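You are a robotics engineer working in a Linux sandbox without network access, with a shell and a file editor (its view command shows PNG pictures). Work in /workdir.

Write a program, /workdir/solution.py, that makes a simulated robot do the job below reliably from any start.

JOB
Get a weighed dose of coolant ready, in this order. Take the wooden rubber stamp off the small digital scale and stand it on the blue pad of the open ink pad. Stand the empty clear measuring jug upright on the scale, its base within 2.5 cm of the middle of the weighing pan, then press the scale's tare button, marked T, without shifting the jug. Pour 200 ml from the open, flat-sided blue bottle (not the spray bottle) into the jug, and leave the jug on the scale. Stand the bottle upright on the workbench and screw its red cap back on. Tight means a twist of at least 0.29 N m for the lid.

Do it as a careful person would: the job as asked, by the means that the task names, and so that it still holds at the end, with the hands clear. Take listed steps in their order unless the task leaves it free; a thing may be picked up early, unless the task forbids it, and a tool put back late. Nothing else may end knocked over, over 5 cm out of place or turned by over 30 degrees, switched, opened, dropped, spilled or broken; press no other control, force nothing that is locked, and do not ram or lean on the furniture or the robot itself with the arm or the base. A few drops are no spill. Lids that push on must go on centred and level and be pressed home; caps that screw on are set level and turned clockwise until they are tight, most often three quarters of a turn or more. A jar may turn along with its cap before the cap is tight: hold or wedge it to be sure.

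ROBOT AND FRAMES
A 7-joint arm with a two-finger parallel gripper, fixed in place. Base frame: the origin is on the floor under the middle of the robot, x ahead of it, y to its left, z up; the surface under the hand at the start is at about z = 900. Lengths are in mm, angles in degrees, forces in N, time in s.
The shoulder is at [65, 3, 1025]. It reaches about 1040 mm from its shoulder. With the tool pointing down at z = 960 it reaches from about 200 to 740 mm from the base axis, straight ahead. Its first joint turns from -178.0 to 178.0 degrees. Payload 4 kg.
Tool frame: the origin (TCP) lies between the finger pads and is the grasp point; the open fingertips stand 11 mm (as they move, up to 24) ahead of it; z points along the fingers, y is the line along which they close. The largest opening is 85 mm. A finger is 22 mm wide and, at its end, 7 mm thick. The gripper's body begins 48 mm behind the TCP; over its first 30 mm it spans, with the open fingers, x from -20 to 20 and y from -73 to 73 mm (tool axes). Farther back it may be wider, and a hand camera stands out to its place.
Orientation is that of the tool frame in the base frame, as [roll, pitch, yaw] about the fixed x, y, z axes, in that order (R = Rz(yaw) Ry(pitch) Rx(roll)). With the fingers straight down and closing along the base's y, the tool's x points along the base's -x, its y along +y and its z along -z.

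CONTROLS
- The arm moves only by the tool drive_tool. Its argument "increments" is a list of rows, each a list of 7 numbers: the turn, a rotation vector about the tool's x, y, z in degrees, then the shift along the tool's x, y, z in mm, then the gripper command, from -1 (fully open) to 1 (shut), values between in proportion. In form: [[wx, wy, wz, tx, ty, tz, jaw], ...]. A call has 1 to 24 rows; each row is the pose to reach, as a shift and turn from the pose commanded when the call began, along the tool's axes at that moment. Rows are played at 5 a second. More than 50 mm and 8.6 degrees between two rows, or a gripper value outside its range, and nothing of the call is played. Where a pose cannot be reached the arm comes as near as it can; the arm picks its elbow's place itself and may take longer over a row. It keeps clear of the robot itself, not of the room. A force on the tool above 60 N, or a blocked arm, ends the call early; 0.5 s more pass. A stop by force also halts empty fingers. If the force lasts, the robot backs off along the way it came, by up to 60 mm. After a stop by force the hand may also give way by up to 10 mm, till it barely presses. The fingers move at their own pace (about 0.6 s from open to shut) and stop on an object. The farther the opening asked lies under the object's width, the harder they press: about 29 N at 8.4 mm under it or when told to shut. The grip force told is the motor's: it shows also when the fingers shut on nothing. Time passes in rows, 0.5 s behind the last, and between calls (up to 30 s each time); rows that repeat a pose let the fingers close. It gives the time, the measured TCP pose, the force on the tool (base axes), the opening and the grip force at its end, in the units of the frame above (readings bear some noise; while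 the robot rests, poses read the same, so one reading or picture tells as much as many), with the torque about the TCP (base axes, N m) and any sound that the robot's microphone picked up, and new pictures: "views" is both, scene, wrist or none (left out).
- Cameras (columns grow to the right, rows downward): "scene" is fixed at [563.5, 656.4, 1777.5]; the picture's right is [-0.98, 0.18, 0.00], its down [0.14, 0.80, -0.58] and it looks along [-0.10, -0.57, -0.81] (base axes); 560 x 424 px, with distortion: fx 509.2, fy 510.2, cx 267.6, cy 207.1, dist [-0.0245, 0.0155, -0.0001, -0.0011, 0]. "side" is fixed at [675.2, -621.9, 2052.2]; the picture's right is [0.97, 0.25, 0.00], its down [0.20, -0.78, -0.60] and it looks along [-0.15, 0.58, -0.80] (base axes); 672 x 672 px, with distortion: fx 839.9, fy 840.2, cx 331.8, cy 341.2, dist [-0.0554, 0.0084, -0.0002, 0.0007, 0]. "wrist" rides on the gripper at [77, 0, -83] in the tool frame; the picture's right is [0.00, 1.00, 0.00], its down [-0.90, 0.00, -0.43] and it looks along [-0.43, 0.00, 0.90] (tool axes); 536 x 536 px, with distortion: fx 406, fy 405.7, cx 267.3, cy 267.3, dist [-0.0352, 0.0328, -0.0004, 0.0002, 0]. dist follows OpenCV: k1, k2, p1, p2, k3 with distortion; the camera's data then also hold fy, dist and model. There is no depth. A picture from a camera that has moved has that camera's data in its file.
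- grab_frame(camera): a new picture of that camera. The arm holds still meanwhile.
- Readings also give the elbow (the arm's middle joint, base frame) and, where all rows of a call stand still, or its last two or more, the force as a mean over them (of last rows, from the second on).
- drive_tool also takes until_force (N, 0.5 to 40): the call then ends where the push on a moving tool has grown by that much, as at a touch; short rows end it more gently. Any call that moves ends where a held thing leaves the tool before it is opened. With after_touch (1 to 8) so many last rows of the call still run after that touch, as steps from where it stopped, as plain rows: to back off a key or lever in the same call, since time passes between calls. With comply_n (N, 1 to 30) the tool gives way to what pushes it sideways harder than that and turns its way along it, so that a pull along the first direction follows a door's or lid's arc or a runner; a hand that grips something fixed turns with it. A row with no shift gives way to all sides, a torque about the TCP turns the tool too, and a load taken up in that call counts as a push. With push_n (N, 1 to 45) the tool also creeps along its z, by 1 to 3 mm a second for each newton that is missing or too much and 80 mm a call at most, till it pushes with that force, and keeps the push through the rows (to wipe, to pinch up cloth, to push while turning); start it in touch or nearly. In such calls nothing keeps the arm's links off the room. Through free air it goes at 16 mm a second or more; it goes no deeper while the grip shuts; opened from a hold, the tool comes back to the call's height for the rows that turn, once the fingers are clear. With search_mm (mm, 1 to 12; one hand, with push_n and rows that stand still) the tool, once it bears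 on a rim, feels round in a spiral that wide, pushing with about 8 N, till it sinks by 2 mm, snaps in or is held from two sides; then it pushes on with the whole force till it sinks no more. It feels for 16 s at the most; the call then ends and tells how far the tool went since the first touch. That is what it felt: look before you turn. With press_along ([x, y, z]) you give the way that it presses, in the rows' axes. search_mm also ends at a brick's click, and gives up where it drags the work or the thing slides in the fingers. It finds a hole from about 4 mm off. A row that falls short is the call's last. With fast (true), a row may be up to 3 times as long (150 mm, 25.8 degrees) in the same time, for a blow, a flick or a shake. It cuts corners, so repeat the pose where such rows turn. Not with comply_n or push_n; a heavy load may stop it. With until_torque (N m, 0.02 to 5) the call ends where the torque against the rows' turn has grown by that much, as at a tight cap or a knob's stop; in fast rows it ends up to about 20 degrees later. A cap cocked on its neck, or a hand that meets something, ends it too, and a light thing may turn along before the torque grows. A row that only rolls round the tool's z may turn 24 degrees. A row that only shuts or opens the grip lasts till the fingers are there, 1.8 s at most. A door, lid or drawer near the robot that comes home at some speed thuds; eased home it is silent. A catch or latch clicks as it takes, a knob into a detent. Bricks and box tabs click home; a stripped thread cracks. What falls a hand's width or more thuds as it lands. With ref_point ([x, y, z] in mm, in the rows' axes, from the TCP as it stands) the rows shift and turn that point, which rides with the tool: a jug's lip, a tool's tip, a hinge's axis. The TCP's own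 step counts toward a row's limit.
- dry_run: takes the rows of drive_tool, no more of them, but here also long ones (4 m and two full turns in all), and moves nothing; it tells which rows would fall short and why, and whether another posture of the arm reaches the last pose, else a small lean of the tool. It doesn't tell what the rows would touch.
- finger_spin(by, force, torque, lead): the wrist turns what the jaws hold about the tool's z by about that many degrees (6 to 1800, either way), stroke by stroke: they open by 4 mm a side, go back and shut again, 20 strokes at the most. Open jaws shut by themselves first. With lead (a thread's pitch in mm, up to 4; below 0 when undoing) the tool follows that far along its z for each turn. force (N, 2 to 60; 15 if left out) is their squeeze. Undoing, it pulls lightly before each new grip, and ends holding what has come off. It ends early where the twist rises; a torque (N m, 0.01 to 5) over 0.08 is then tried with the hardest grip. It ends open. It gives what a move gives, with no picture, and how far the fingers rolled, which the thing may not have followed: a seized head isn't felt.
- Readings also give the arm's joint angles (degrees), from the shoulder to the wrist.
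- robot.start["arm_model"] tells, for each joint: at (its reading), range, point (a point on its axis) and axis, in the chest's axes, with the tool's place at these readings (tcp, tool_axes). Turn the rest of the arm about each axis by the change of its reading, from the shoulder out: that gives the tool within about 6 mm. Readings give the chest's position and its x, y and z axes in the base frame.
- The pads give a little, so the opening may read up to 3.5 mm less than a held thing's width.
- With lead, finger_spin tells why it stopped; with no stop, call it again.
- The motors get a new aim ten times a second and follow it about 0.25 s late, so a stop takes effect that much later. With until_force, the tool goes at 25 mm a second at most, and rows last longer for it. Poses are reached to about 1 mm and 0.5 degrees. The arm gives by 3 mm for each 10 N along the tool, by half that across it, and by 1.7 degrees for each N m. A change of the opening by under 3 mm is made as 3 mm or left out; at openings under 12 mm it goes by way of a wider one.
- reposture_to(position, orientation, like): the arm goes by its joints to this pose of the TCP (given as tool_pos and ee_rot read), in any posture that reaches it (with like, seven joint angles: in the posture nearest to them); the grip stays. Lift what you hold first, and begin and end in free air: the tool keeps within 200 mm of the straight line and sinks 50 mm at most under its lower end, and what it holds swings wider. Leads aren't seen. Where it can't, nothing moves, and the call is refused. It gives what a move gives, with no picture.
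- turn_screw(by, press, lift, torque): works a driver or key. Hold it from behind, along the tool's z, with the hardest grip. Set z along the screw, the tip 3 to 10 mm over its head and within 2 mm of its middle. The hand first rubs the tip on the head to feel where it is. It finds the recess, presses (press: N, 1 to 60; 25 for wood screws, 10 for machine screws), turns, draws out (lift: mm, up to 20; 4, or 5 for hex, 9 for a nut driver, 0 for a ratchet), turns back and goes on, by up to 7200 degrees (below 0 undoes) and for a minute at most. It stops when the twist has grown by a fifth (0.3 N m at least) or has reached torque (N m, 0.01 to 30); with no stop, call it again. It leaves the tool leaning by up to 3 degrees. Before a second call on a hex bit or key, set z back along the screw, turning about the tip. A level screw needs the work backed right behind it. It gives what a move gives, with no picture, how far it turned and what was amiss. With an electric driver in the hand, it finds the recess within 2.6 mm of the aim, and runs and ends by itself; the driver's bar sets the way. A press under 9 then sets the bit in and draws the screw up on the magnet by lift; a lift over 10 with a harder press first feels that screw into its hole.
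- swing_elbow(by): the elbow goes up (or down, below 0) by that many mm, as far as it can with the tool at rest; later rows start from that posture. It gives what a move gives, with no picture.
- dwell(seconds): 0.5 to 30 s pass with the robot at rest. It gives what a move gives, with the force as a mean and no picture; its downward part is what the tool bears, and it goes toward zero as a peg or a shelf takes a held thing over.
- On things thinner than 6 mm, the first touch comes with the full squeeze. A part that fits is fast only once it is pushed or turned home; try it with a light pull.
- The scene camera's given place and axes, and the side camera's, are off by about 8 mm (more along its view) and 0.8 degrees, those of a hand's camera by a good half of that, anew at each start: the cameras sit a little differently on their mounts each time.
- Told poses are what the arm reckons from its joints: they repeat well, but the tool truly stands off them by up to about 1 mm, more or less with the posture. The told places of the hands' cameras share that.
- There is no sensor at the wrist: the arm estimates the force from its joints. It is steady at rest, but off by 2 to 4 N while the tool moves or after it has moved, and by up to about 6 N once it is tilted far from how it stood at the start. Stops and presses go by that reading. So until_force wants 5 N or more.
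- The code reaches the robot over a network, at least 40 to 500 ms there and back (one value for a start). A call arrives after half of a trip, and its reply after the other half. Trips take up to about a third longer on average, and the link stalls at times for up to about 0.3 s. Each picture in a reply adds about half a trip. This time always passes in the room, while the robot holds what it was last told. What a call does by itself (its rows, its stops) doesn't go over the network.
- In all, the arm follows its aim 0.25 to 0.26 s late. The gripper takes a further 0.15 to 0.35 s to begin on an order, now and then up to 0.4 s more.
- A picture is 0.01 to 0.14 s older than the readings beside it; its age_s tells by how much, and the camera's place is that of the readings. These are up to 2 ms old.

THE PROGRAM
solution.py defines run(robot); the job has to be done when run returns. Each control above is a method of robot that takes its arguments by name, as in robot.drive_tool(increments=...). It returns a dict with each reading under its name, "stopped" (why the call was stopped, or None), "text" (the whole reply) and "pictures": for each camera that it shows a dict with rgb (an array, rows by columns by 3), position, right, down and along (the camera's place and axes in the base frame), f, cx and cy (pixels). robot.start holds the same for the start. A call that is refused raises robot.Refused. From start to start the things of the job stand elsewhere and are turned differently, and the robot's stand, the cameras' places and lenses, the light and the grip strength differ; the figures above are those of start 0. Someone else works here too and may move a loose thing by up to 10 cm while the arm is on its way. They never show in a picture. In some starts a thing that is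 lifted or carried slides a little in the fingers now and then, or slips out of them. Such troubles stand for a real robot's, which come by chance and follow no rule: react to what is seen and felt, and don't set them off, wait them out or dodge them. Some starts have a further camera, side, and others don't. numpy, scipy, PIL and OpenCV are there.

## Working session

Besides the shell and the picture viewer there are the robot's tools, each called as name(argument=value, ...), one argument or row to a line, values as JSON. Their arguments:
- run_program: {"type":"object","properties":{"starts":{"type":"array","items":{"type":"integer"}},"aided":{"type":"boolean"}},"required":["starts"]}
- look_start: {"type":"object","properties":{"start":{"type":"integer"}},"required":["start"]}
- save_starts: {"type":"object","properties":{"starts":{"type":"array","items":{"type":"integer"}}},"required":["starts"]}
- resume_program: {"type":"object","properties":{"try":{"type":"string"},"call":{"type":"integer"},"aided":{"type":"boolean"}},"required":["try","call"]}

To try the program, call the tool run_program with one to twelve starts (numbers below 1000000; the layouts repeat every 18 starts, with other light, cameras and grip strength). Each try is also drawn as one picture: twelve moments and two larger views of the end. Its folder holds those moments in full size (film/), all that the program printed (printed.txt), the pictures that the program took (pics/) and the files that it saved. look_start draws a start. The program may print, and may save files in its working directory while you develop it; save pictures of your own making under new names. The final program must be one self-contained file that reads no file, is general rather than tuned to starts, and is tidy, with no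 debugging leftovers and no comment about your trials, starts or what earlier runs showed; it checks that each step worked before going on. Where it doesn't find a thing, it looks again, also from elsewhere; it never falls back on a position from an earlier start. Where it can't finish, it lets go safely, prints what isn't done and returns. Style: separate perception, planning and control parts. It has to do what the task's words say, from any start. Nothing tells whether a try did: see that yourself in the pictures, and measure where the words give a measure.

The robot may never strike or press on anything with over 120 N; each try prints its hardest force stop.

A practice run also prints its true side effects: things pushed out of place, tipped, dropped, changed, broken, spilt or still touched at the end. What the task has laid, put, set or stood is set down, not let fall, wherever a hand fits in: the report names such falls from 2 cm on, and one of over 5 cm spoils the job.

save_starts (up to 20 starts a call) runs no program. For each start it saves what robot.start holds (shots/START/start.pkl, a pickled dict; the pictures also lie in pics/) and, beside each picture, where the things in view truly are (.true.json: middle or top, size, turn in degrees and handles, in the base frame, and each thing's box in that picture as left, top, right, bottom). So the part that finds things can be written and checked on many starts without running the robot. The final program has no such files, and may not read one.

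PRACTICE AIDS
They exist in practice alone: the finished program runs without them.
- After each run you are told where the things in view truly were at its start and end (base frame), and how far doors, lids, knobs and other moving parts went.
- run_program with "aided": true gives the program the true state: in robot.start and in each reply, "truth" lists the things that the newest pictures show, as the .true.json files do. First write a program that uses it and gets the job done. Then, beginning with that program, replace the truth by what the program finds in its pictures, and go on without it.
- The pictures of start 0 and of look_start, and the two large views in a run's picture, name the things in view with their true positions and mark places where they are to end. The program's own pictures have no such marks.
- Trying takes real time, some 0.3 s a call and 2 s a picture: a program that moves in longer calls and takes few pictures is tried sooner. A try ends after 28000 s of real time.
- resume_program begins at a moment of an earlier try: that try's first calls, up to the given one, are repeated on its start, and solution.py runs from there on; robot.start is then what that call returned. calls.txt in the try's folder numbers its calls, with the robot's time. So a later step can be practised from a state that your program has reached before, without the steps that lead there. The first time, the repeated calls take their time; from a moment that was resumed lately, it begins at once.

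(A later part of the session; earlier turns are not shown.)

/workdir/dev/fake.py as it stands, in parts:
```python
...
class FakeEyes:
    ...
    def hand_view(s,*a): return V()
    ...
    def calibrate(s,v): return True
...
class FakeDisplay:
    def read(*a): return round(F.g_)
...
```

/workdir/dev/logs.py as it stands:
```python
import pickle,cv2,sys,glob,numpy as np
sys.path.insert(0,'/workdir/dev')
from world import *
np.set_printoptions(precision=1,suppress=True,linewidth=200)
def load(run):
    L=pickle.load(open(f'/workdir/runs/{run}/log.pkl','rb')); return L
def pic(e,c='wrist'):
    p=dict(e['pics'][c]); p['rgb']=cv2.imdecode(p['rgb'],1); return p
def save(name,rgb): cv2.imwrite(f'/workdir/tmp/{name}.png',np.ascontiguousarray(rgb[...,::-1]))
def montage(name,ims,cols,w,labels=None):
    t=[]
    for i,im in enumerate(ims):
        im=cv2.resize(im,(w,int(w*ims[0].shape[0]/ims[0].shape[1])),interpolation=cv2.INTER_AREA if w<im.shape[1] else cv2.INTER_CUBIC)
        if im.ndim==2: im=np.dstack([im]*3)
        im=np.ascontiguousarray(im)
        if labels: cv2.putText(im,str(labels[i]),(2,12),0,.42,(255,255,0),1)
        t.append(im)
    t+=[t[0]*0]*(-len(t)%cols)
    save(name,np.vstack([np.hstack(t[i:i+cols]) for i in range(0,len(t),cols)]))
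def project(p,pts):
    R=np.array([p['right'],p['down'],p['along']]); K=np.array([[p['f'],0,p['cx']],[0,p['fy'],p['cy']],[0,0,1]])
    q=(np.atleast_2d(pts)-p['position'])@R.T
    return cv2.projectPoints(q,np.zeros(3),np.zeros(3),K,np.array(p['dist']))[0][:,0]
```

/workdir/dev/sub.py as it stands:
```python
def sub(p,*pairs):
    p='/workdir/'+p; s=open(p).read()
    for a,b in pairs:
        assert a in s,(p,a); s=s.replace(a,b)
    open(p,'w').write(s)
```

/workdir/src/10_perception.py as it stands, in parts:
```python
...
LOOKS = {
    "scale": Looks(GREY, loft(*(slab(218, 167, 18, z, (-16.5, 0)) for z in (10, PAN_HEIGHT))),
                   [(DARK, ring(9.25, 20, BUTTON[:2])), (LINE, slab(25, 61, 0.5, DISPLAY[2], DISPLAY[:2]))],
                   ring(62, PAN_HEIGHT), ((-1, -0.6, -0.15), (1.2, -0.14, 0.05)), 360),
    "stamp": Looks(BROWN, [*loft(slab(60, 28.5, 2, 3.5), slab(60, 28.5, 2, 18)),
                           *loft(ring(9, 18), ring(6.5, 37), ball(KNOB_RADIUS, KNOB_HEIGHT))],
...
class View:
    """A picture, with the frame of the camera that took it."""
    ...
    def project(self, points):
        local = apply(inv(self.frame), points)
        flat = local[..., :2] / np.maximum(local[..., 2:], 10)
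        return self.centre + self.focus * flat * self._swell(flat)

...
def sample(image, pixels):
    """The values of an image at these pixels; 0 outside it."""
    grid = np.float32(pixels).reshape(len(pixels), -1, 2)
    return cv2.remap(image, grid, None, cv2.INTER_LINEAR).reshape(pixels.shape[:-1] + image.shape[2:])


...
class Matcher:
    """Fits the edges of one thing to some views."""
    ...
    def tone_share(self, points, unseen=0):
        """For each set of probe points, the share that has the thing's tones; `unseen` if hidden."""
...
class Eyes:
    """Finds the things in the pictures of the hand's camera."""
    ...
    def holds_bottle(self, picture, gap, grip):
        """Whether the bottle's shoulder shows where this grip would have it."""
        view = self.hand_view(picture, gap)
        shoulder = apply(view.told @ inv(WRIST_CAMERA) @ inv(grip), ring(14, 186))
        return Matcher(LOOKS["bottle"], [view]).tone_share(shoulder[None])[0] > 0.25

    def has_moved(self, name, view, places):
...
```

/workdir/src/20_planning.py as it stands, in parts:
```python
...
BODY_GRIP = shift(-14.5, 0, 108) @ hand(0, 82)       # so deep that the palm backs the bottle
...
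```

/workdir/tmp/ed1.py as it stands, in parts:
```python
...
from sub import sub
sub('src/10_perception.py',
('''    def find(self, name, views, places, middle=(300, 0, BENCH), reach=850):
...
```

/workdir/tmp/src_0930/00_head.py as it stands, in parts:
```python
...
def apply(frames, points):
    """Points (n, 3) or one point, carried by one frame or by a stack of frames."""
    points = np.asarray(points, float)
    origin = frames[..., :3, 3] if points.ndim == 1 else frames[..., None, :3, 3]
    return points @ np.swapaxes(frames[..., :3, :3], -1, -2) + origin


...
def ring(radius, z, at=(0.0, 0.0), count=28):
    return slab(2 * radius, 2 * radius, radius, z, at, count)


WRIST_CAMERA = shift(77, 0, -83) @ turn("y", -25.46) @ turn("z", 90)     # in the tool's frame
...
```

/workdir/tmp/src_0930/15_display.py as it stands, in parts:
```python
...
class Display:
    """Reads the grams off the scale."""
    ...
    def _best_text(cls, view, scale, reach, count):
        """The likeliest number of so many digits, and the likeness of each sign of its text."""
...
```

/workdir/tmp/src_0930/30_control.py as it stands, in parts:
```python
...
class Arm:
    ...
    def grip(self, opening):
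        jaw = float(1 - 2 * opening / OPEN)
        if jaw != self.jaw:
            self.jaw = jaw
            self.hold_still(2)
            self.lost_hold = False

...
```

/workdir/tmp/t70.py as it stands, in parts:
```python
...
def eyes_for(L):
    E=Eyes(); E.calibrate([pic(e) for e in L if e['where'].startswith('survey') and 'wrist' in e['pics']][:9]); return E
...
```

run_program(
  starts=[2005,2006,2007,2008,2009,2010,2011,2012,2013,2014,2015,2016],
)

```text
start 2005: the program ran to its end; ended at 426 s after 216 calls; force stops 0; side effects: none; picture: runs/029_start2005/film.png
truly, at the start (base frame, mm): rubber stamp middle [314.0, 80.0, 957.0], turned 0.0 degrees; ink top [651.0, 118.0, 914.0], turned 58.0 degrees; measuring jug middle [650.0, 515.0, 972.0], turned 0.0 degrees; bench scale pan top [314.0, 80.0, 918.0], turned -90.0 degrees; bench scale tare button middle [210.0, 25.0, 919.0], slid to -0.0 (shut 0.0, open 2.0); coolant bottle middle [316.0, 380.0, 1011.0], turned 72.0 degrees; workbench top top [496.0, 130.0, 900.0], turned -90.0 degrees; lid middle [230.0, 420.0, 911.0], turned 0.0 degrees; folder bending handle middle [277.0, 570.0, 962.0], turned to -0.0 degrees (shut 0.0, open 100.0); folder clamp middle [487.0, 570.0, 1064.0], turned to 80.0 degrees (shut 0.0, open 80.0)
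truly, at the end (base frame, mm): rubber stamp middle [654.0, 116.0, 953.0], turned 59.0 degrees; ink top [651.0, 118.0, 914.0], turned 58.0 degrees; measuring jug middle [327.0, 78.0, 990.0], turned -2.0 degrees; bench scale pan top [314.0, 80.0, 918.0], turned -90.0 degrees; bench scale tare button middle [210.0, 25.0, 919.0], slid to -0.0 (shut 0.0, open 2.0); coolant bottle middle [343.0, 352.0, 1011.0], turned -34.0 degrees; workbench top top [496.0, 130.0, 900.0], turned -90.0 degrees
truly, parts that move: bench scale tare button slides from 0 (shut) to 2 (open) mm: -0 at the start, -0 to 1.6 on the way, -0 at the end; folder bending handle turns from 0 (shut) to 100 (open) degrees: -0 at the start, -0 to -0 on the way, -0 at the end; folder clamp turns from 0 (shut) to 80 (open) degrees: 80 at the start, 80 to 80 on the way, 80 at the end; degreaser bottle trigger turns from 0 (shut) to 20 (open) degrees: -0 at the start, -0 to -0 on the way, -0 at the end; top right parts cabinet drawer slides from 0 (shut) to 125 (open) mm: 0 at the start, 0 to 0 on the way, 0 at the end; middle right parts cabinet drawer slides from 0 (shut) to 125 (open) mm: 0 at the start, 0 to 0 on the way, 0 at the end; bottom right parts cabinet drawer slides from 0 (shut) to 125 (open) mm: 0 at the start, 0 to 0 on the way, 0 at the end; middle middle parts cabinet drawer slides from 0 (shut) to 125 (open) mm: 0 at the start, 0 to 0 on the way, 0 at the end
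The scale shows 199 g.

start 2006: the program ran to its end; ended at 445 s after 221 calls; force stops 0; side effects: none; picture: runs/029_start2006/film.png
truly, at the start (base frame, mm): rubber stamp middle [660.0, -75.0, 957.0], turned 45.0 degrees; ink top [845.0, 191.0, 914.0], turned 178.0 degrees; measuring jug middle [716.0, 324.0, 972.0], turned 45.0 degrees; bench scale pan top [660.0, -75.0, 918.0], turned -45.0 degrees; bench scale tare button middle [626.0, -188.0, 919.0], slid to -0.0 (shut 0.0, open 2.0); coolant bottle middle [505.0, 130.0, 1011.0], turned -84.0 degrees; workbench top top [754.0, 89.0, 900.0], turned -45.0 degrees; folder clamp middle [436.0, 393.0, 1064.0], turned to 80.0 degrees (shut 0.0, open 80.0); press lever middle [96.0, 471.0, 1243.0], turned to -0.0 degrees (shut 0.0, open 80.0); folder bending handle middle [288.0, 245.0, 962.0], turned to -0.0 degrees (shut 0.0, open 100.0); press ram middle [40.0, 478.0, 1127.0], slid to 0.0 (shut 0.0, open 69.0); washer middle [494.0, 658.0, 1108.0], turned 135.0 degrees; marking die middle [40.0, 478.0, 1020.0], slid to -0.0 (shut 0.0, open 12.0); lid middle [361.0, 106.0, 911.0], turned 45.0 degrees; top right parts cabinet drawer middle [501.0, 700.0, 1132.0], slid to 0.0 (shut 0.0, open 125.0)
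truly, at the end (base frame, mm): rubber stamp middle [848.0, 194.0, 953.0], turned -3.0 degrees; ink top [845.0, 191.0, 914.0], turned 178.0 degrees; measuring jug middle [670.0, -65.0, 990.0], turned 48.0 degrees; bench scale pan top [660.0, -75.0, 918.0], turned -45.0 degrees; bench scale tare button middle [626.0, -188.0, 919.0], slid to -0.0 (shut 0.0, open 2.0); coolant bottle middle [508.0, 130.0, 1011.0], turned -125.0 degrees; workbench top top [754.0, 89.0, 900.0], turned -45.0 degrees
truly, parts that move: bench scale tare button slides from 0 (shut) to 2 (open) mm: -0 at the start, -0 to 1.6 on the way, -0 at the end; folder clamp turns from 0 (shut) to 80 (open) degrees: 80 at the start, 80 to 80 on the way, 80 at the end; press lever turns from 0 (shut) to 80 (open) degrees: -0 at the start, -0 to -0 on the way, -0 at the end; folder bending handle turns from 0 (shut) to 100 (open) degrees: -0 at the start, -0 to -0 on the way, -0 at the end; press ram slides from 0 (shut) to 69 (open) mm: 0 at the start, 0 to 0 on the way, 0 at the end; marking die slides from 0 (shut) to 12 (open) mm: -0 at the start, -0 to -0 on the way, -0 at the end; top right parts cabinet drawer slides from 0 (shut) to 125 (open) mm: 0 at the start, 0 to 0 on the way, 0 at the end; middle workbench drawer slides from 0 (shut) to 445 (open) mm: 0 at the start, 0 to 0 on the way, 0 at the end
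The scale shows 204 g.

start 2007: the program ran to its end; ended at 501 s after 266 calls; force stops 0; side effects: none; picture: runs/029_start2007/film.png
truly, at the start (base frame, mm): rubber stamp middle [378.0, 208.0, 957.0], turned 45.0 degrees; ink top [470.0, 430.0, 914.0], turned 20.0 degrees; measuring jug middle [310.0, 727.0, 972.0], turned 45.0 degrees; bench scale pan top [378.0, 208.0, 918.0], turned -45.0 degrees; bench scale tare button middle [343.0, 95.0, 919.0], slid to -0.0 (shut 0.0, open 2.0); coolant bottle middle [240.0, 286.0, 1011.0], turned 56.0 degrees; workbench top top [471.0, 372.0, 900.0], turned -45.0 degrees; bench scale middle [365.0, 195.0, 909.0], turned -45.0 degrees; thick steel plate middle [556.0, -24.0, 901.0], turned 136.0 degrees
truly, at the end (base frame, mm): rubber stamp middle [470.0, 434.0, 953.0], turned 20.0 degrees; ink top [470.0, 430.0, 914.0], turned 20.0 degrees; measuring jug middle [391.0, 218.0, 990.0], turned 44.0 degrees; bench scale pan top [378.0, 208.0, 918.0], turned -45.0 degrees; bench scale tare button middle [343.0, 95.0, 919.0], slid to -0.0 (shut 0.0, open 2.0); coolant bottle middle [300.0, 357.0, 1011.0], turned -35.0 degrees; workbench top top [471.0, 372.0, 900.0], turned -45.0 degrees
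truly, parts that move: bench scale tare button slides from 0 (shut) to 2 (open) mm: -0 at the start, -0 to 1.7 on the way, -0 at the end; folder bending handle turns from 0 (shut) to 100 (open) degrees: -0 at the start, -0 to -0 on the way, -0 at the end; folder clamp turns from 0 (shut) to 80 (open) degrees: 80 at the start, 80 to 80 on the way, 80 at the end; degreaser bottle trigger turns from 0 (shut) to 20 (open) degrees: -0 at the start, -0 to -0 on the way, -0 at the end; top right parts cabinet drawer slides from 0 (shut) to 125 (open) mm: 0 at the start, 0 to 0 on the way, 0 at the end; middle right parts cabinet drawer slides from 0 (shut) to 125 (open) mm: 0 at the start, 0 to 0 on the way, 0 at the end; bottom right parts cabinet drawer slides from 0 (shut) to 125 (open) mm: 0 at the start, 0 to 0 on the way, 0 at the end
Setback: not where it was: the jug.
Setback: the arm was stopped (stopped in row 5: the held thing left the tool; the commanded pose is now the measured one).
The scale shows 205 g.
Setback: not where it was: the bottle.

start 2008: the program ran to its end; ended at 401 s after 218 calls; force stops 0; side effects: none; picture: runs/029_start2008/film.png
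truly, at the start (base frame, mm): rubber stamp middle [378.0, 279.0, 957.0], turned 45.0 degrees; ink top [492.0, 613.0, 914.0], turned 175.0 degrees; measuring jug middle [307.0, 790.0, 972.0], turned 45.0 degrees; bench scale pan top [378.0, 279.0, 918.0], turned -45.0 degrees; bench scale tare button middle [343.0, 166.0, 919.0], slid to -0.0 (shut 0.0, open 2.0); coolant bottle middle [177.0, 496.0, 1011.0], turned 143.0 degrees; workbench top top [471.0, 443.0, 900.0], turned -45.0 degrees; bench scale middle [365.0, 266.0, 909.0], turned -45.0 degrees; lid middle [78.0, 460.0, 911.0], turned 45.0 degrees
truly, at the end (base frame, mm): rubber stamp middle [495.0, 616.0, 953.0], turned -5.0 degrees; ink top [492.0, 613.0, 914.0], turned 175.0 degrees; measuring jug middle [389.0, 287.0, 990.0], turned 45.0 degrees; bench scale pan top [378.0, 279.0, 918.0], turned -45.0 degrees; bench scale tare button middle [343.0, 166.0, 919.0], slid to -0.0 (shut 0.0, open 2.0); coolant bottle middle [254.0, 447.0, 1011.0], turned 160.0 degrees; workbench top top [471.0, 443.0, 900.0], turned -45.0 degrees
truly, parts that move: bench scale tare button slides from 0 (shut) to 2 (open) mm: -0 at the start, -0 to 1.5 on the way, -0 at the end; folder bending handle turns from 0 (shut) to 100 (open) degrees: -0 at the start, -0 to -0 on the way, -0 at the end; folder clamp turns from 0 (shut) to 80 (open) degrees: 80 at the start, 80 to 80 on the way, 80 at the end; degreaser bottle trigger turns from 0 (shut) to 20 (open) degrees: -0 at the start, -0 to -0 on the way, -0 at the end; middle workbench drawer slides from 0 (shut) to 445 (open) mm: 0 at the start, 0 to 0 on the way, 0 at the end; top right parts cabinet drawer slides from 0 (shut) to 125 (open) mm: 0 at the start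, 0 to 0 on the way, 0 at the end; middle right parts cabinet drawer slides from 0 (shut) to 125 (open) mm: 0 at the start, 0 to 0 on the way, 0 at the end; bottom right parts cabinet drawer slides from 0 (shut) to 125 (open) mm: 0 at the start, 0 to 0 on the way, 0 at the end
The scale shows 199 g.

start 2009: the program ran to its end; ended at 450 s after 214 calls; force stops 0; side effects: none; picture: runs/029_start2009/film.png
truly, at the start (base frame, mm): rubber stamp middle [660.0, -4.0, 957.0], turned 45.0 degrees; ink top [802.0, 204.0, 914.0], turned -105.0 degrees; measuring jug middle [611.0, 296.0, 972.0], turned 45.0 degrees; bench scale pan top [660.0, -4.0, 918.0], turned -45.0 degrees; bench scale tare button middle [626.0, -117.0, 919.0], slid to -0.0 (shut 0.0, open 2.0); coolant bottle middle [511.0, 111.0, 1011.0], turned -10.0 degrees; workbench top top [754.0, 160.0, 900.0], turned -45.0 degrees; folder clamp middle [436.0, 464.0, 1064.0], turned to 80.0 degrees (shut 0.0, open 80.0); folder bending handle middle [288.0, 316.0, 962.0], turned to -0.0 degrees (shut 0.0, open 100.0); lid middle [361.0, 177.0, 911.0], turned 45.0 degrees
truly, at the end (base frame, mm): rubber stamp middle [803.0, 204.0, 953.0], turned 77.0 degrees; ink top [802.0, 204.0, 914.0], turned -105.0 degrees; measuring jug middle [670.0, 5.0, 990.0], turned 43.0 degrees; bench scale pan top [660.0, -4.0, 918.0], turned -45.0 degrees; bench scale tare button middle [626.0, -117.0, 919.0], slid to -0.0 (shut 0.0, open 2.0); coolant bottle middle [513.0, 109.0, 1011.0], turned 35.0 degrees; workbench top top [754.0, 160.0, 900.0], turned -45.0 degrees
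truly, parts that move: bench scale tare button slides from 0 (shut) to 2 (open) mm: -0 at the start, -0 to 1.6 on the way, -0 at the end; folder clamp turns from 0 (shut) to 80 (open) degrees: 80 at the start, 80 to 80 on the way, 80 at the end; folder bending handle turns from 0 (shut) to 100 (open) degrees: -0 at the start, -0 to -0 on the way, -0 at the end; press lever turns from 0 (shut) to 80 (open) degrees: -0 at the start, -0 to -0 on the way, -0 at the end; press ram slides from 0 (shut) to 69 (open) mm: 0 at the start, 0 to 0 on the way, 0 at the end; middle workbench drawer slides from 0 (shut) to 445 (open) mm: 0 at the start, 0 to 0 on the way, 0 at the end; degreaser bottle trigger turns from 0 (shut) to 20 (open) degrees: -0 at the start, -0 to -0 on the way, -0 at the end; left workbench drawer slides from 0 (shut) to 445 (open) mm: 0 at the start, 0 to 0 on the way, 0 at the end
The scale shows 203 g.

start 2010: the program ran to its end; ended at 428 s after 227 calls; force stops 0; side effects: none; picture: runs/029_start2010/film.png
truly, at the start (base frame, mm): rubber stamp middle [519.0, 66.0, 957.0], turned 45.0 degrees; ink top [742.0, 284.0, 914.0], turned -35.0 degrees; measuring jug middle [469.0, 575.0, 972.0], turned 45.0 degrees; bench scale pan top [519.0, 66.0, 918.0], turned -45.0 degrees; bench scale tare button middle [484.0, -46.0, 919.0], slid to -0.0 (shut 0.0, open 2.0); coolant bottle middle [363.0, 241.0, 1011.0], turned -116.0 degrees; workbench top top [612.0, 231.0, 900.0], turned -45.0 degrees; folder clamp middle [295.0, 535.0, 1064.0], turned to 80.0 degrees (shut 0.0, open 80.0); lid middle [219.0, 247.0, 911.0], turned 45.0 degrees; folder bending handle middle [147.0, 387.0, 962.0], turned to -0.0 degrees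 (shut 0.0, open 100.0)
truly, at the end (base frame, mm): rubber stamp middle [743.0, 284.0, 953.0], turned -36.0 degrees; ink top [742.0, 284.0, 914.0], turned -36.0 degrees; measuring jug middle [527.0, 75.0, 990.0], turned 44.0 degrees; bench scale pan top [519.0, 66.0, 918.0], turned -45.0 degrees; bench scale tare button middle [484.0, -46.0, 919.0], slid to -0.0 (shut 0.0, open 2.0); coolant bottle middle [383.0, 272.0, 1011.0], turned -114.0 degrees; workbench top top [612.0, 231.0, 900.0], turned -45.0 degrees
truly, parts that move: bench scale tare button slides from 0 (shut) to 2 (open) mm: -0 at the start, -0 to 1.3 on the way, -0 at the end; folder clamp turns from 0 (shut) to 80 (open) degrees: 80 at the start, 80 to 80 on the way, 80 at the end; folder bending handle turns from 0 (shut) to 100 (open) degrees: -0 at the start, -0 to -0 on the way, -0 at the end; press lever turns from 0 (shut) to 80 (open) degrees: -0 at the start, -0 to -0 on the way, -0 at the end; degreaser bottle trigger turns from 0 (shut) to 20 (open) degrees: -0 at the start, -0 to -0 on the way, -0 at the end; top right parts cabinet drawer slides from 0 (shut) to 125 (open) mm: 0 at the start, 0 to 0 on the way, 0 at the end; middle right parts cabinet drawer slides from 0 (shut) to 125 (open) mm: 0 at the start, 0 to 0 on the way, 0 at the end; bottom right parts cabinet drawer slides from 0 (shut) to 125 (open) mm: 0 at the start, 0 to 0 on the way, 0 at the end
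The scale shows 205 g.

start 2011: the program ran to its end; ended at 594 s after 320 calls; force stops 0; side effects: none; picture: runs/029_start2011/film.png
truly, at the start (base frame, mm): rubber stamp middle [364.0, 130.0, 957.0], turned 0.0 degrees; ink top [553.0, 191.0, 914.0], turned -136.0 degrees; measuring jug middle [791.0, 291.0, 972.0], turned 0.0 degrees; bench scale pan top [364.0, 130.0, 918.0], turned -90.0 degrees; bench scale tare button middle [260.0, 75.0, 919.0], slid to -0.0 (shut 0.0, open 2.0); coolant bottle middle [467.0, 454.0, 1011.0], turned -2.0 degrees; workbench top top [546.0, 180.0, 900.0], turned -90.0 degrees; bench scale middle [346.0, 130.0, 909.0], turned -90.0 degrees; thick steel plate middle [326.0, -160.0, 901.0], turned 91.0 degrees; sanding block middle [526.0, -180.0, 915.0], turned 80.0 degrees; ink pad middle [578.0, 165.0, 908.0], turned -136.0 degrees; sponge middle [646.0, -20.0, 916.0]
truly, at the end (base frame, mm): rubber stamp middle [555.0, 190.0, 953.0], turned 45.0 degrees; ink top [553.0, 191.0, 914.0], turned -136.0 degrees; measuring jug middle [381.0, 127.0, 990.0], turned -7.0 degrees; bench scale pan top [364.0, 130.0, 918.0], turned -90.0 degrees; bench scale tare button middle [260.0, 75.0, 919.0], slid to -0.0 (shut 0.0, open 2.0); coolant bottle middle [376.0, 384.0, 1011.0], turned -30.0 degrees; workbench top top [546.0, 180.0, 900.0], turned -90.0 degrees; lid middle [280.0, 470.0, 911.0], turned 0.0 degrees; folder bending handle middle [327.0, 620.0, 962.0], turned to -0.0 degrees (shut 0.0, open 100.0); folder clamp middle [537.0, 620.0, 1064.0], turned to 80.0 degrees (shut 0.0, open 80.0); bench scale middle [346.0, 130.0, 909.0], turned -90.0 degrees; ink pad middle [578.0, 165.0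, 908.0], turned -136.0 degrees
truly, parts that move: bench scale tare button slides from 0 (shut) to 2 (open) mm: -0 at the start, -0 to 1.6 on the way, -0 at the end; degreaser bottle trigger turns from 0 (shut) to 20 (open) degrees: -0 at the start, -0 to -0 on the way, -0 at the end; folder bending handle turns from 0 (shut) to 100 (open) degrees: -0 at the start, -0 to -0 on the way, -0 at the end; folder clamp turns from 0 (shut) to 80 (open) degrees: 80 at the start, 80 to 80 on the way, 80 at the end; middle workbench drawer slides from 0 (shut) to 445 (open) mm: 0 at the start, 0 to 0 on the way, 0 at the end
Setback: the bottle has slid.
Setback: the bottle has slid.
Setback: the bottle has slid.
Setback: the bottle has slid.
Setback: the bottle has slid.
Setback: the bottle has slid.
Setback: the bottle has slid.
Setback: the bottle has slid.
Not done: pour the dose and stand the bottle on the bench.
Not done: screw the cap on.
Not done: tighten the cap.
Not done: check the result.

start 2012: the program ran to its end; ended at 492 s after 260 calls; force stops 0; side effects: none; picture: runs/029_start2012/film.png
truly, at the start (base frame, mm): rubber stamp middle [364.0, -470.0, 957.0], turned 0.0 degrees; ink top [536.0, -415.0, 914.0], turned -172.0 degrees; measuring jug middle [627.0, -237.0, 972.0], turned 0.0 degrees; bench scale pan top [364.0, -470.0, 918.0], turned -90.0 degrees; bench scale tare button middle [260.0, -525.0, 919.0], slid to -0.0 (shut 0.0, open 2.0); coolant bottle middle [426.0, -268.0, 1011.0], turned 150.0 degrees; workbench top top [546.0, -420.0, 900.0], turned -90.0 degrees; bench scale middle [346.0, -470.0, 909.0], turned -90.0 degrees; lid middle [280.0, -130.0, 911.0], turned 0.0 degrees
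truly, at the end (base frame, mm): rubber stamp middle [537.0, -415.0, 953.0], turned 9.0 degrees; ink top [536.0, -415.0, 914.0], turned -172.0 degrees; measuring jug middle [378.0, -469.0, 990.0], turned 2.0 degrees; bench scale pan top [364.0, -470.0, 918.0], turned -90.0 degrees; bench scale tare button middle [260.0, -525.0, 919.0], slid to -0.0 (shut 0.0, open 2.0); coolant bottle middle [461.0, -259.0, 1011.0], turned 158.0 degrees; workbench top top [546.0, -420.0, 900.0], turned -90.0 degrees; press lever middle [351.0, 315.0, 1243.0], turned to -0.0 degrees (shut 0.0, open 80.0); press ram middle [316.0, 360.0, 1127.0], slid to 0.0 (shut 0.0, open 69.0); marking die middle [316.0, 360.0, 1020.0], slid to -0.0 (shut 0.0, open 12.0)
truly, parts that move: bench scale tare button slides from 0 (shut) to 2 (open) mm: -0 at the start, -0 to 1.6 on the way, -0 at the end; folder clamp turns from 0 (shut) to 80 (open) degrees: 80 at the start, 80 to 80 on the way, 80 at the end; press lever turns from 0 (shut) to 80 (open) degrees: -0 at the start, -0 to -0 on the way, -0 at the end; press ram slides from 0 (shut) to 69 (open) mm: 0 at the start, 0 to 0 on the way, 0 at the end; marking die slides from 0 (shut) to 12 (open) mm: -0 at the start, -0 to -0 on the way, -0 at the end; folder bending handle turns from 0 (shut) to 100 (open) degrees: -0 at the start, -0 to -0 on the way, -0 at the end; middle workbench drawer slides from 0 (shut) to 445 (open) mm: 0 at the start, 0 to 0 on the way, 0 at the end; degreaser bottle trigger turns from 0 (shut) to 20 (open) degrees: -0 at the start, -0 to -0 on the way, -0 at the end
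The scale shows 198 g.
Setback: not where it was: the bottle.
Setback: the arm fell short of its way.

start 2013: the program ran to its end; ended at 453 s after 225 calls; force stops 0; side effects: none; picture: runs/029_start2013/film.png
truly, at the start (base frame, mm): rubber stamp middle [625.0, -40.0, 957.0], turned 45.0 degrees; ink top [721.0, 230.0, 914.0], turned 165.0 degrees; measuring jug middle [514.0, 285.0, 972.0], turned 45.0 degrees; bench scale pan top [625.0, -40.0, 918.0], turned -45.0 degrees; bench scale tare button middle [590.0, -152.0, 919.0], slid to -0.0 (shut 0.0, open 2.0); coolant bottle middle [419.0, 102.0, 1011.0], turned 22.0 degrees; workbench top top [718.0, 124.0, 900.0], turned -45.0 degrees; folder bending handle middle [253.0, 281.0, 962.0], turned to -0.0 degrees (shut 0.0, open 100.0); folder clamp middle [401.0, 429.0, 1064.0], turned to 80.0 degrees (shut 0.0, open 80.0); lid middle [325.0, 141.0, 911.0], turned 45.0 degrees
truly, at the end (base frame, mm): rubber stamp middle [723.0, 231.0, 953.0], turned -16.0 degrees; ink top [721.0, 230.0, 914.0], turned 165.0 degrees; measuring jug middle [635.0, -31.0, 990.0], turned 48.0 degrees; bench scale pan top [625.0, -40.0, 918.0], turned -45.0 degrees; bench scale tare button middle [590.0, -152.0, 919.0], slid to -0.0 (shut 0.0, open 2.0); coolant bottle middle [451.0, 133.0, 1011.0], turned 48.0 degrees; workbench top top [718.0, 124.0, 900.0], turned -45.0 degrees
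truly, parts that move: bench scale tare button slides from 0 (shut) to 2 (open) mm: -0 at the start, -0 to 1.5 on the way, -0 at the end; folder bending handle turns from 0 (shut) to 100 (open) degrees: -0 at the start, -0 to -0 on the way, -0 at the end; folder clamp turns from 0 (shut) to 80 (open) degrees: 80 at the start, 80 to 80 on the way, 80 at the end; press lever turns from 0 (shut) to 80 (open) degrees: -0 at the start, -0 to -0 on the way, -0 at the end; press ram slides from 0 (shut) to 69 (open) mm: 0 at the start, 0 to 0 on the way, 0 at the end
The scale shows 198 g.
Setback: not where it was: the bottle.

start 2014: the program ran to its end; ended at 375 s after 226 calls; force stops 0; side effects: none; picture: runs/029_start2014/film.png
truly, at the start (base frame, mm): rubber stamp middle [208.0, -378.0, 957.0], turned -45.0 degrees; ink top [415.0, -618.0, 914.0], turned -25.0 degrees; measuring jug middle [720.0, -271.0, 972.0], turned -45.0 degrees; bench scale pan top [208.0, -378.0, 918.0], turned -135.0 degrees; bench scale tare button middle [95.0, -343.0, 919.0], slid to -0.0 (shut 0.0, open 2.0); coolant bottle middle [355.0, -255.0, 1011.0], turned 114.0 degrees; workbench top top [372.0, -471.0, 900.0], turned -135.0 degrees; folder bending handle middle [528.0, -5.0, 962.0], turned to -0.0 degrees (shut 0.0, open 100.0); lid middle [389.0, -78.0, 911.0], turned -45.0 degrees; folder clamp middle [676.0, -153.0, 1064.0], turned to 80.0 degrees (shut 0.0, open 80.0); press lever middle [754.0, 187.0, 1243.0], turned to -0.0 degrees (shut 0.0, open 80.0)
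truly, at the end (base frame, mm): rubber stamp middle [414.0, -621.0, 953.0], turned -24.0 degrees; ink top [415.0, -618.0, 914.0], turned -25.0 degrees; measuring jug middle [224.0, -389.0, 990.0], turned -47.0 degrees; bench scale pan top [208.0, -378.0, 918.0], turned -135.0 degrees; bench scale tare button middle [95.0, -343.0, 919.0], slid to -0.0 (shut 0.0, open 2.0); coolant bottle middle [353.0, -259.0, 1011.0], turned 51.0 degrees; workbench top top [372.0, -471.0, 900.0], turned -135.0 degrees
truly, parts that move: bench scale tare button slides from 0 (shut) to 2 (open) mm: -0 at the start, -0 to 1.7 on the way, -0 at the end; folder bending handle turns from 0 (shut) to 100 (open) degrees: -0 at the start, -0 to -0 on the way, -0 at the end; folder clamp turns from 0 (shut) to 80 (open) degrees: 80 at the start, 80 to 80 on the way, 80 at the end; press lever turns from 0 (shut) to 80 (open) degrees: -0 at the start, -0 to -0 on the way, -0 at the end; press ram slides from 0 (shut) to 69 (open) mm: 0 at the start, 0 to 0 on the way, 0 at the end; degreaser bottle trigger turns from 0 (shut) to 20 (open) degrees: -0 at the start, -0 to -0 on the way, -0 at the end; top right parts cabinet drawer slides from 0 (shut) to 125 (open) mm: 0 at the start, 0 to 0 on the way, 0 at the end; middle right parts cabinet drawer slides from 0 (shut) to 125 (open) mm: 0 at the start, 0 to 0 on the way, 0 at the end
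The scale shows 202 g.

start 2015: the program ran to its end; ended at 452 s after 257 calls; force stops 0; side effects: none; picture: runs/029_start2015/film.png
truly, at the start (base frame, mm): rubber stamp middle [625.0, -40.0, 957.0], turned 45.0 degrees; ink top [826.0, 190.0, 914.0], turned 100.0 degrees; measuring jug middle [540.0, 251.0, 972.0], turned 45.0 degrees; bench scale pan top [625.0, -40.0, 918.0], turned -45.0 degrees; bench scale tare button middle [590.0, -152.0, 919.0], slid to -0.0 (shut 0.0, open 2.0); coolant bottle middle [501.0, 59.0, 1011.0], turned 6.0 degrees; workbench top top [718.0, 124.0, 900.0], turned -45.0 degrees; folder clamp middle [401.0, 429.0, 1064.0], turned to 80.0 degrees (shut 0.0, open 80.0); folder bending handle middle [253.0, 281.0, 962.0], turned to -0.0 degrees (shut 0.0, open 100.0); lid middle [325.0, 141.0, 911.0], turned 45.0 degrees
truly, at the end (base frame, mm): rubber stamp middle [827.0, 191.0, 953.0], turned 100.0 degrees; ink top [826.0, 190.0, 914.0], turned 100.0 degrees; measuring jug middle [635.0, -32.0, 990.0], turned 44.0 degrees; bench scale pan top [625.0, -40.0, 918.0], turned -45.0 degrees; bench scale tare button middle [590.0, -152.0, 919.0], slid to -0.0 (shut 0.0, open 2.0); coolant bottle middle [475.0, 60.0, 1011.0], turned 51.0 degrees; workbench top top [718.0, 124.0, 900.0], turned -45.0 degrees
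truly, parts that move: bench scale tare button slides from 0 (shut) to 2 (open) mm: -0 at the start, -0 to 1.6 on the way, -0 at the end; folder clamp turns from 0 (shut) to 80 (open) degrees: 80 at the start, 80 to 80 on the way, 80 at the end; folder bending handle turns from 0 (shut) to 100 (open) degrees: -0 at the start, -0 to -0 on the way, -0 at the end; press lever turns from 0 (shut) to 80 (open) degrees: -0 at the start, -0 to -0 on the way, -0 at the end; press ram slides from 0 (shut) to 69 (open) mm: 0 at the start, 0 to 0 on the way, 0 at the end; middle workbench drawer slides from 0 (shut) to 445 (open) mm: 0 at the start, 0 to 0 on the way, 0 at the end; degreaser bottle trigger turns from 0 (shut) to 20 (open) degrees: -0 at the start, -0 to -0 on the way, -0 at the end; left workbench drawer slides from 0 (shut) to 445 (open) mm: 0 at the start, 0 to 0 on the way, 0 at the end
Setback: not where it was: the pad.
The scale shows 198 g.

start 2016: the program ran to its end; ended at 402 s after 208 calls; force stops 0; side effects: none; picture: runs/029_start2016/film.png
truly, at the start (base frame, mm): rubber stamp middle [464.0, -70.0, 957.0], turned 0.0 degrees; ink top [736.0, 27.0, 914.0], turned 1.0 degrees; measuring jug middle [752.0, 316.0, 972.0], turned 0.0 degrees; bench scale pan top [464.0, -70.0, 918.0], turned -90.0 degrees; bench scale tare button middle [360.0, -125.0, 919.0], slid to -0.0 (shut 0.0, open 2.0); coolant bottle middle [432.0, 174.0, 1011.0], turned 97.0 degrees; workbench top top [646.0, -20.0, 900.0], turned -90.0 degrees; bench scale middle [446.0, -70.0, 909.0], turned -90.0 degrees
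truly, at the end (base frame, mm): rubber stamp middle [739.0, 26.0, 953.0], turned 2.0 degrees; ink top [736.0, 27.0, 914.0], turned 1.0 degrees; measuring jug middle [486.0, -73.0, 990.0], turned -8.0 degrees; bench scale pan top [464.0, -70.0, 918.0], turned -90.0 degrees; bench scale tare button middle [360.0, -125.0, 919.0], slid to -0.0 (shut 0.0, open 2.0); coolant bottle middle [460.0, 177.0, 1011.0], turned 117.0 degrees; workbench top top [646.0, -20.0, 900.0], turned -90.0 degrees
truly, parts that move: bench scale tare button slides from 0 (shut) to 2 (open) mm: -0 at the start, -0 to 1.6 on the way, -0 at the end; folder bending handle turns from 0 (shut) to 100 (open) degrees: -0 at the start, -0 to -0 on the way, -0 at the end; folder clamp turns from 0 (shut) to 80 (open) degrees: 80 at the start, 80 to 80 on the way, 80 at the end; press lever turns from 0 (shut) to 80 (open) degrees: -0 at the start, -0 to -0 on the way, -0 at the end; degreaser bottle trigger turns from 0 (shut) to 20 (open) degrees: -0 at the start, -0 to -0 on the way, -0 at the end; middle workbench drawer slides from 0 (shut) to 445 (open) mm: 0 at the start, 0 to 0 on the way, 0 at the end; top right parts cabinet drawer slides from 0 (shut) to 125 (open) mm: 0 at the start, 0 to 0 on the way, 0 at the end; middle right parts cabinet drawer slides from 0 (shut) to 125 (open) mm: 0 at the start, 0 to 0 on the way, 0 at the end
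The scale shows 200 g.
```

```bash
cd /workdir; ls runs/029_start2011/ runs/029_start2011/pics | head -20; ls runs/029_start2011/pics | grep -c png; cat runs/029_start2011/pics/$(ls runs/029_start2011/pics | grep wrist.json | tail -1); sed -n 1,3p runs/029_start2011/calls.txt; ls runs/029_start2011/pics | grep png | tail -45 | tr '\n' ' '
```

```text
runs/029_start2011/:
calls.txt
film
film.png
pics
printed.txt
solution.py

runs/029_start2011/pics:
000_scene.json
000_scene.png
000_side.json
000_side.png
000_wrist.json
000_wrist.png
005_wrist.json
005_wrist.png
008_wrist.json
008_wrist.png
010_wrist.json
60
{"position": [339.8, 298.3, 1219.8], "right": [-0.9723, -0.2075, -0.1079], "down": [-0.1202, 0.8388, -0.531], "along": [0.2007, -0.5032, -0.8405], "f": 406.0, "cx": 267.3, "cy": 267.3, "fy": 405.7, "dist": [-0.0352, 0.0328, -0.0004, 0.0002, 0], "model": "radial", "age_s": 0.036}1 4.5 s reposture_to
2 9.1 s reposture_to
3 12.4 s reposture_to
051_wrist.png 055_wrist.png 057_wrist.png 068_wrist.png 074_wrist.png 080_wrist.png 082_wrist.png 089_wrist.png 093_wrist.png 095_wrist.png 109_wrist.png 115_wrist.png 117_wrist.png 128_wrist.png 146_wrist.png 148_wrist.png 150_wrist.png 160_wrist.png 177_wrist.png 180_wrist.png 182_wrist.png 192_wrist.png 209_wrist.png 214_wrist.png 216_wrist.png 226_wrist.png 240_wrist.png 242_wrist.png 244_wrist.png 254_wrist.png 268_wrist.png 270_wrist.png 272_wrist.png 282_wrist.png 298_wrist.png 301_wrist.png 303_wrist.png 314_wrist.png 319_wrist.png 321_wrist.png 329_wrist.png 343_wrist.png 345_wrist.png 347_wrist.png 354_wrist.png 
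```

```bash
cd /workdir && cat > tmp/t74.py <<'E'
import sys; sys.path.insert(0,'/workdir/tmp')
from t70 import *
import json,os
def disk(run):
    P={}
    for f in sorted(glob.glob(f'/workdir/runs/{run}/pics/*_wrist.png')):
        p=json.load(open(f[:-3]+'json')); p['rgb']=cv2.imread(f)[...,::-1].copy(); P[int(os.path.basename(f)[:3])]=p
    return P
if __name__=='__main__':
    P=disk('029_start2011'); K=sorted(P); E=Eyes(); E.calibrate([P[k] for k in K[1:10]]); print(E.wood,E.mount[:3,3])
    ims=[]
    np.set_printoptions(precision=2)
    for k in (117,128,160,192):
        v=E.hand_view(P[k],57.); pts=v.project(apply(v.told@inv(WRIST_CAMERA)@inv(BODY_GRIP),ring(14,186)))
        print(k,sample(v.tones,pts).mean(0),sample(P[k]['rgb'],pts).mean(0),sample(v.clear,pts).mean())
        im=P[k]['rgb'].copy()
        for p in pts: cv2.circle(im,tuple(np.int32(p)),2,(0,255,0),-1)
        ims.append(im)
    montage('m',ims,4,360)
E
python tmp/t74.py
```

```text
[4.9 0.4 0.1] [ 2.   3.3 15.1]
117 [0. 0. 0.] [0. 0. 0.] 0.0
128 [0. 0. 0.] [0. 0. 0.] 0.0
160 [0. 0. 0.] [0. 0. 0.] 0.0
192 [0. 0. 0.] [0. 0. 0.] 0.0
```

View /workdir/tmp/m.png

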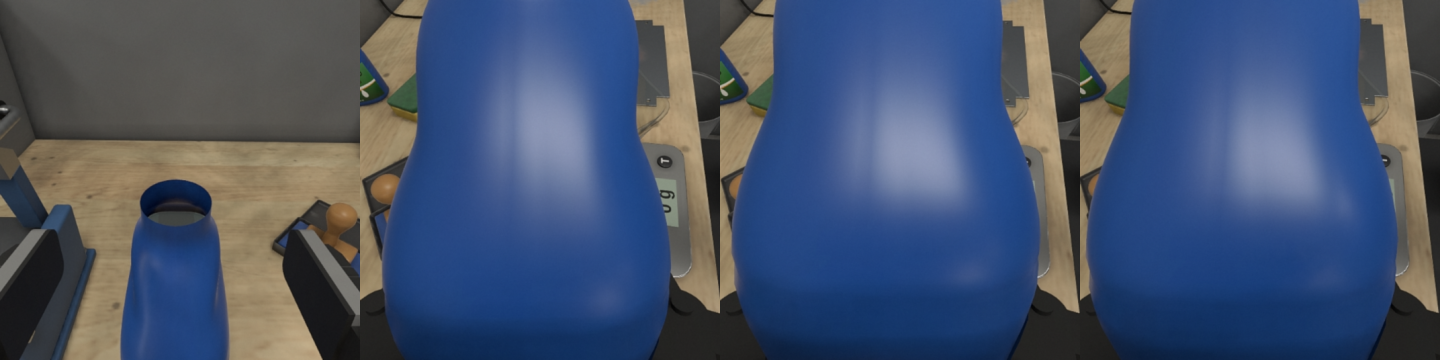

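```bash
cd /workdir && cat > tmp/t75.py <<'E'
import sys; sys.path.insert(0,'/workdir/tmp')
from t74 import *
np.set_printoptions(precision=2)
def shares(E,p,gap):
    v=E.hand_view(p,gap); b=v.told@inv(WRIST_CAMERA)@inv(BODY_GRIP); eye=(inv(b)@v.frame)[2,3]
    M=Matcher(LOOKS['bottle'],[v]); z=min(eye-9,186)
    return [M.tone_share(apply(b,pts)[None])[0] for pts in (ring(14,186),np.linspace((-12,-20,z),(-12,20,z),30))]+[eye]
P=disk('029_start2011'); K=sorted(P); E=Eyes(); E.calibrate([P[k] for k in K[1:10]])
print('2011',np.array([shares(E,P[k],57.) for k in (128,160,192,226,254)]).T)
for run in sorted(glob.glob('/workdir/runs/02[08]_*'))+['/workdir/runs/021_start37']:
    run=run.split('/')[-1]; L=load(run); E=eyes_for(L)
    I=[i for i,e in enumerate(L) if 'wrist' in e['pics'] and abs(e['rep']['finger_gap']-57)<3 and e['rep']['finger_force']>10]
    if not I: continue
    S=np.array([shares(E,pic(L[i]),57.) for i in I]); print(run,'mount',E.mount[:3,3].round(),'min',S.min(0), S[:,:2].T if '021' in run else '')
E
python tmp/t75.py
```

```text
2011 [[  0.     0.     0.     0.     0.  ]
 [  0.91   0.91   0.91   0.91   0.91]
 [184.74 184.74 184.74 184.74 184.74]]
020_start22 mount [ 3.  1. -4.] min [  0.9    0.91 197.52] 
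020_start23 mount [ 3. -4. -4.] min [  0.9    0.91 201.11] 
020_start24 mount [-1.  2. -4.] min [  0.9    0.8  196.29] 
020_start25 mount [-0.  0.  1.] min [  0.9    0.91 195.15] 
020_start26 mount [ 1. -3.  3.] min [  0.9    0.88 196.58] 
020_start27 mount [ -2.   2. -10.] min [  0.9    0.91 199.86] 
020_start29 mount [ 4.  1. -3.] min [  0.9    0.91 196.77] 
020_start31 mount [ 4.  1. -7.] min [  0.9    0.91 198.84] 
020_start33 mount [ 4. -7.  4.] min [  0.9    0.88 199.64] 
020_start34 mount [-2. -3. -3.] min [  0.9    0.91 200.03] 
020_start46 mount [-0. -3.  6.] min [  0.9    0.91 195.28] 
028_start49 mount [-1.  2. -7.] min [  0.9    0.91 198.27] 
028_start50 mount [-1.  0. -3.] min [  0.9    0.91 197.07] 
028_start52 mount [-2. -1. -2.] min [  0.9    0.91 197.53] 
028_start53 mount [-2. -3.  2.] min [  0.9    0.91 197.46] 
028_start54 mount [  4.   2. -17.] min [  0.9    0.91 203.75] 
028_start55 mount [ 2. -1.  4.] min [  0.9    0.91 194.95] 
028_start56 mount [ 2. -1. -1.] min [  0.9    0.91 196.95] 
028_start57 mount [-9.  5. -5.] min [  0.9    0.91 194.2 ] 
028_start58 mount [4. 0. 8.] min [  0.9    0.91 191.21] 
028_start59 mount [-2. -2. -4.] min [  0.9    0.91 199.25] 
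028_start60 mount [-2.  2. -3.] min [  0.9    0.91 195.69] 
028_start61 mount [-3. -2.  1.] min [  0.9    0.77 196.86] 
021_start37 mount [ 2. -1. -7.] min [  0.     0.   200.67] [[0.9  0.9  0.9  0.9  0.9  0.  ]
 [0.91 0.91 0.91 0.91 0.91 0.  ]]
```

```bash
cd /workdir && python - <<'E'
import sys; sys.path.insert(0,'dev')
from sub import sub
sub('src/10_perception.py',("""        \"\"\"Whether the bottle's shoulder shows where this grip would have it.\"\"\"
        view = self.hand_view(picture, gap)
        shoulder = apply(view.told @ inv(WRIST_CAMERA) @ inv(grip), ring(14, 186))
        return Matcher(LOOKS["bottle"], [view]).tone_share(shoulder[None])[0] > 0.25
""","""        \"\"\"Whether the bottle's shoulder reaches the top of the picture, as it does in this grip.\"\"\"
        view = self.hand_view(picture, gap)
        bottle = view.told @ inv(grip @ WRIST_CAMERA)
        level = min((inv(bottle) @ view.frame)[2, 3] - 9, 186)
        shoulder = apply(bottle, np.linspace((-12, -20, level), (-12, 20, level), 30))
        return Matcher(LOOKS["bottle"], [view]).tone_share(shoulder[None], unseen=1)[0] > 0.3
"""))
E
cat > tmp/t76.py <<'E'
import sys; sys.path.insert(0,'/workdir/tmp')
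from t74 import *
ims=[];lab=[]
for s in (53,57,58,54):
    L=load(f'028_start{s}'); I=[i for i,e in enumerate(L) if 'wrist' in e['pics'] and abs(e['rep']['finger_gap']-57)<3 and e['rep']['finger_force']>10]
    for i in (I[1],I[len(I)//2],I[-6]): ims.append(pic(L[i])['rgb'][:300]); lab.append((s,i))
montage('m',ims,3,400,lab)
E
python tmp/t76.py
```

```text
(no output)
```

View /workdir/tmp/m.png

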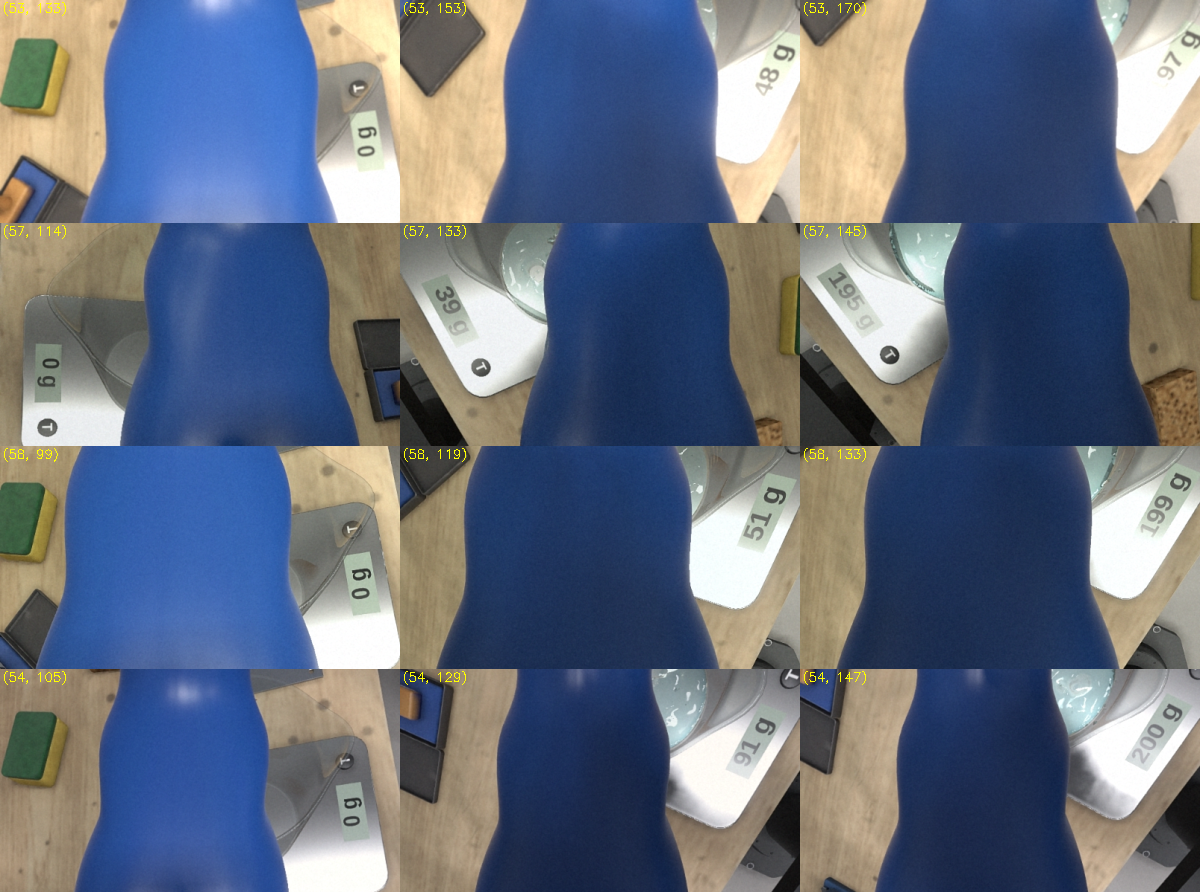

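```bash
cd /workdir && cat > tmp/t77.py <<'E'
import sys; sys.path.insert(0,'/workdir/tmp')
from t74 import *
import re
np.set_printoptions(precision=2)
def best(v,scale,reach):
    g,l=max((Display._best_text(v,scale,reach,c) for c in Display.SIZES),key=lambda t:(t[1]-.6).sum()); return g,round(float(l.min()),2)
for run in sorted(glob.glob('/workdir/runs/019_*')+glob.glob('/workdir/runs/02[08]_*')):
    txt=open(run+'/printed.txt').read(); run=run.split('/')[-1]; L=load(run)
    I=[i for i,e in enumerate(L) if 'watch_jug' in e['where'] and e['pics']]
    if not I: continue
    cams={c for i in I for c in L[i]['pics']}; out=[]
    for i in I[-len(cams):]:
        c=next(iter(L[i]['pics'])); out.append((c,*best(View(pic(L[i],c)),L[i]['places']['scale'],36)))
    print(run,int(run.split('start')[1])%18,out,re.findall(r'fallbacks (\d+)',txt))
E
python tmp/t77.py
```

```text
019_start11 11 [('side', 0, 0.92), ('scene', 0, 0.9)] ['0']
019_start12 12 [('side', 0, 0.95), ('scene', 0, 0.89)] ['0']
019_start13 13 [('side', 0, 0.95), ('scene', 0, 0.89)] ['0']
019_start14 14 [('side', 6, 0.6), ('scene', 0, 0.9)] ['6']
019_start15 15 [('side', 0, 0.94), ('scene', 0, 0.87)] ['0']
019_start18 0 [('side', 0, 0.68), ('scene', 0, 0.93)] ['0']
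019_start19 1 [('side', 0, 0.95), ('scene', 60, 0.56)] ['0']
019_start2 2 [('side', 0, 0.95), ('scene', 0, 0.85)] ['2']
019_start21 3 [('side', 0, 0.92), ('scene', 7, 0.56)] ['0']
019_start28 10 [('side', 0, 0.86), ('scene', 988, 0.66)] ['0']
019_start8 8 [('side', 9, 0.64), ('scene', 0, 0.93)] ['0']
019_start9 9 [('side', 6, 0.54), ('scene', 0, 0.92)] ['0']
020_start22 4 [('side', 0, 0.93), ('scene', 9, 0.66)] ['0']
020_start23 5 [('side', 0, 0.85), ('scene', 0, 0.93)] ['0']
020_start24 6 [('side', 0, 0.94), ('scene', 0, 0.91)] ['0']
020_start25 7 [('side', 0, 0.9), ('scene', 0, 0.84)] ['0']
020_start26 8 [('side', 0, 0.95), ('scene', 0, 0.94)] ['0']
020_start27 9 [('side', 7, 0.66), ('scene', 0, 0.94)] ['0']
020_start29 11 [('side', 0, 0.93), ('scene', 0, 0.9)] ['0']
020_start31 13 [('side', 0, 0.94), ('scene', 88, 0.67)] ['0']
020_start33 15 [('side', 0, 0.88), ('scene', 0, 0.92)] ['0']
020_start34 16 [('side', 7, 0.68), ('scene', 0, 0.93)] ['0']
020_start46 10 [('side', 0, 0.92), ('scene', 0, 0.94)] ['0']
028_start49 13 [('side', 0, 0.95), ('scene', 998, 0.74)] ['0']
028_start50 14 [('side', 0, 0.9), ('scene', 0, 0.94)] ['0']
028_start52 16 [('side', 0, 0.76), ('scene', 0, 0.87)] ['0']
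028_start53 17 [('side', 0, 0.96), ('scene', 0, 0.9)] ['5']
028_start54 0 [('side', 0, 0.95), ('scene', 498, 0.69)] ['0']
028_start55 1 [('side', 64, 0.66), ('scene', 0, 0.95)] ['0']
028_start56 2 [('side', 4, 0.63), ('scene', 0, 0.91)] ['0']
028_start57 3 [('side', 0, 0.94), ('scene', 0, 0.91)] ['0']
028_start58 4 [('side', 0, 0.8), ('scene', 9, 0.6)] ['0']
028_start59 5 [('side', 0, 0.93), ('scene', 994, 0.67)] ['0']
028_start60 6 [('side', 0, 0.93), ('scene', 0, 0.93)] ['0']
028_start61 7 [('side', 0, 0.92), ('scene', 648, 0.8)] ['1']
```

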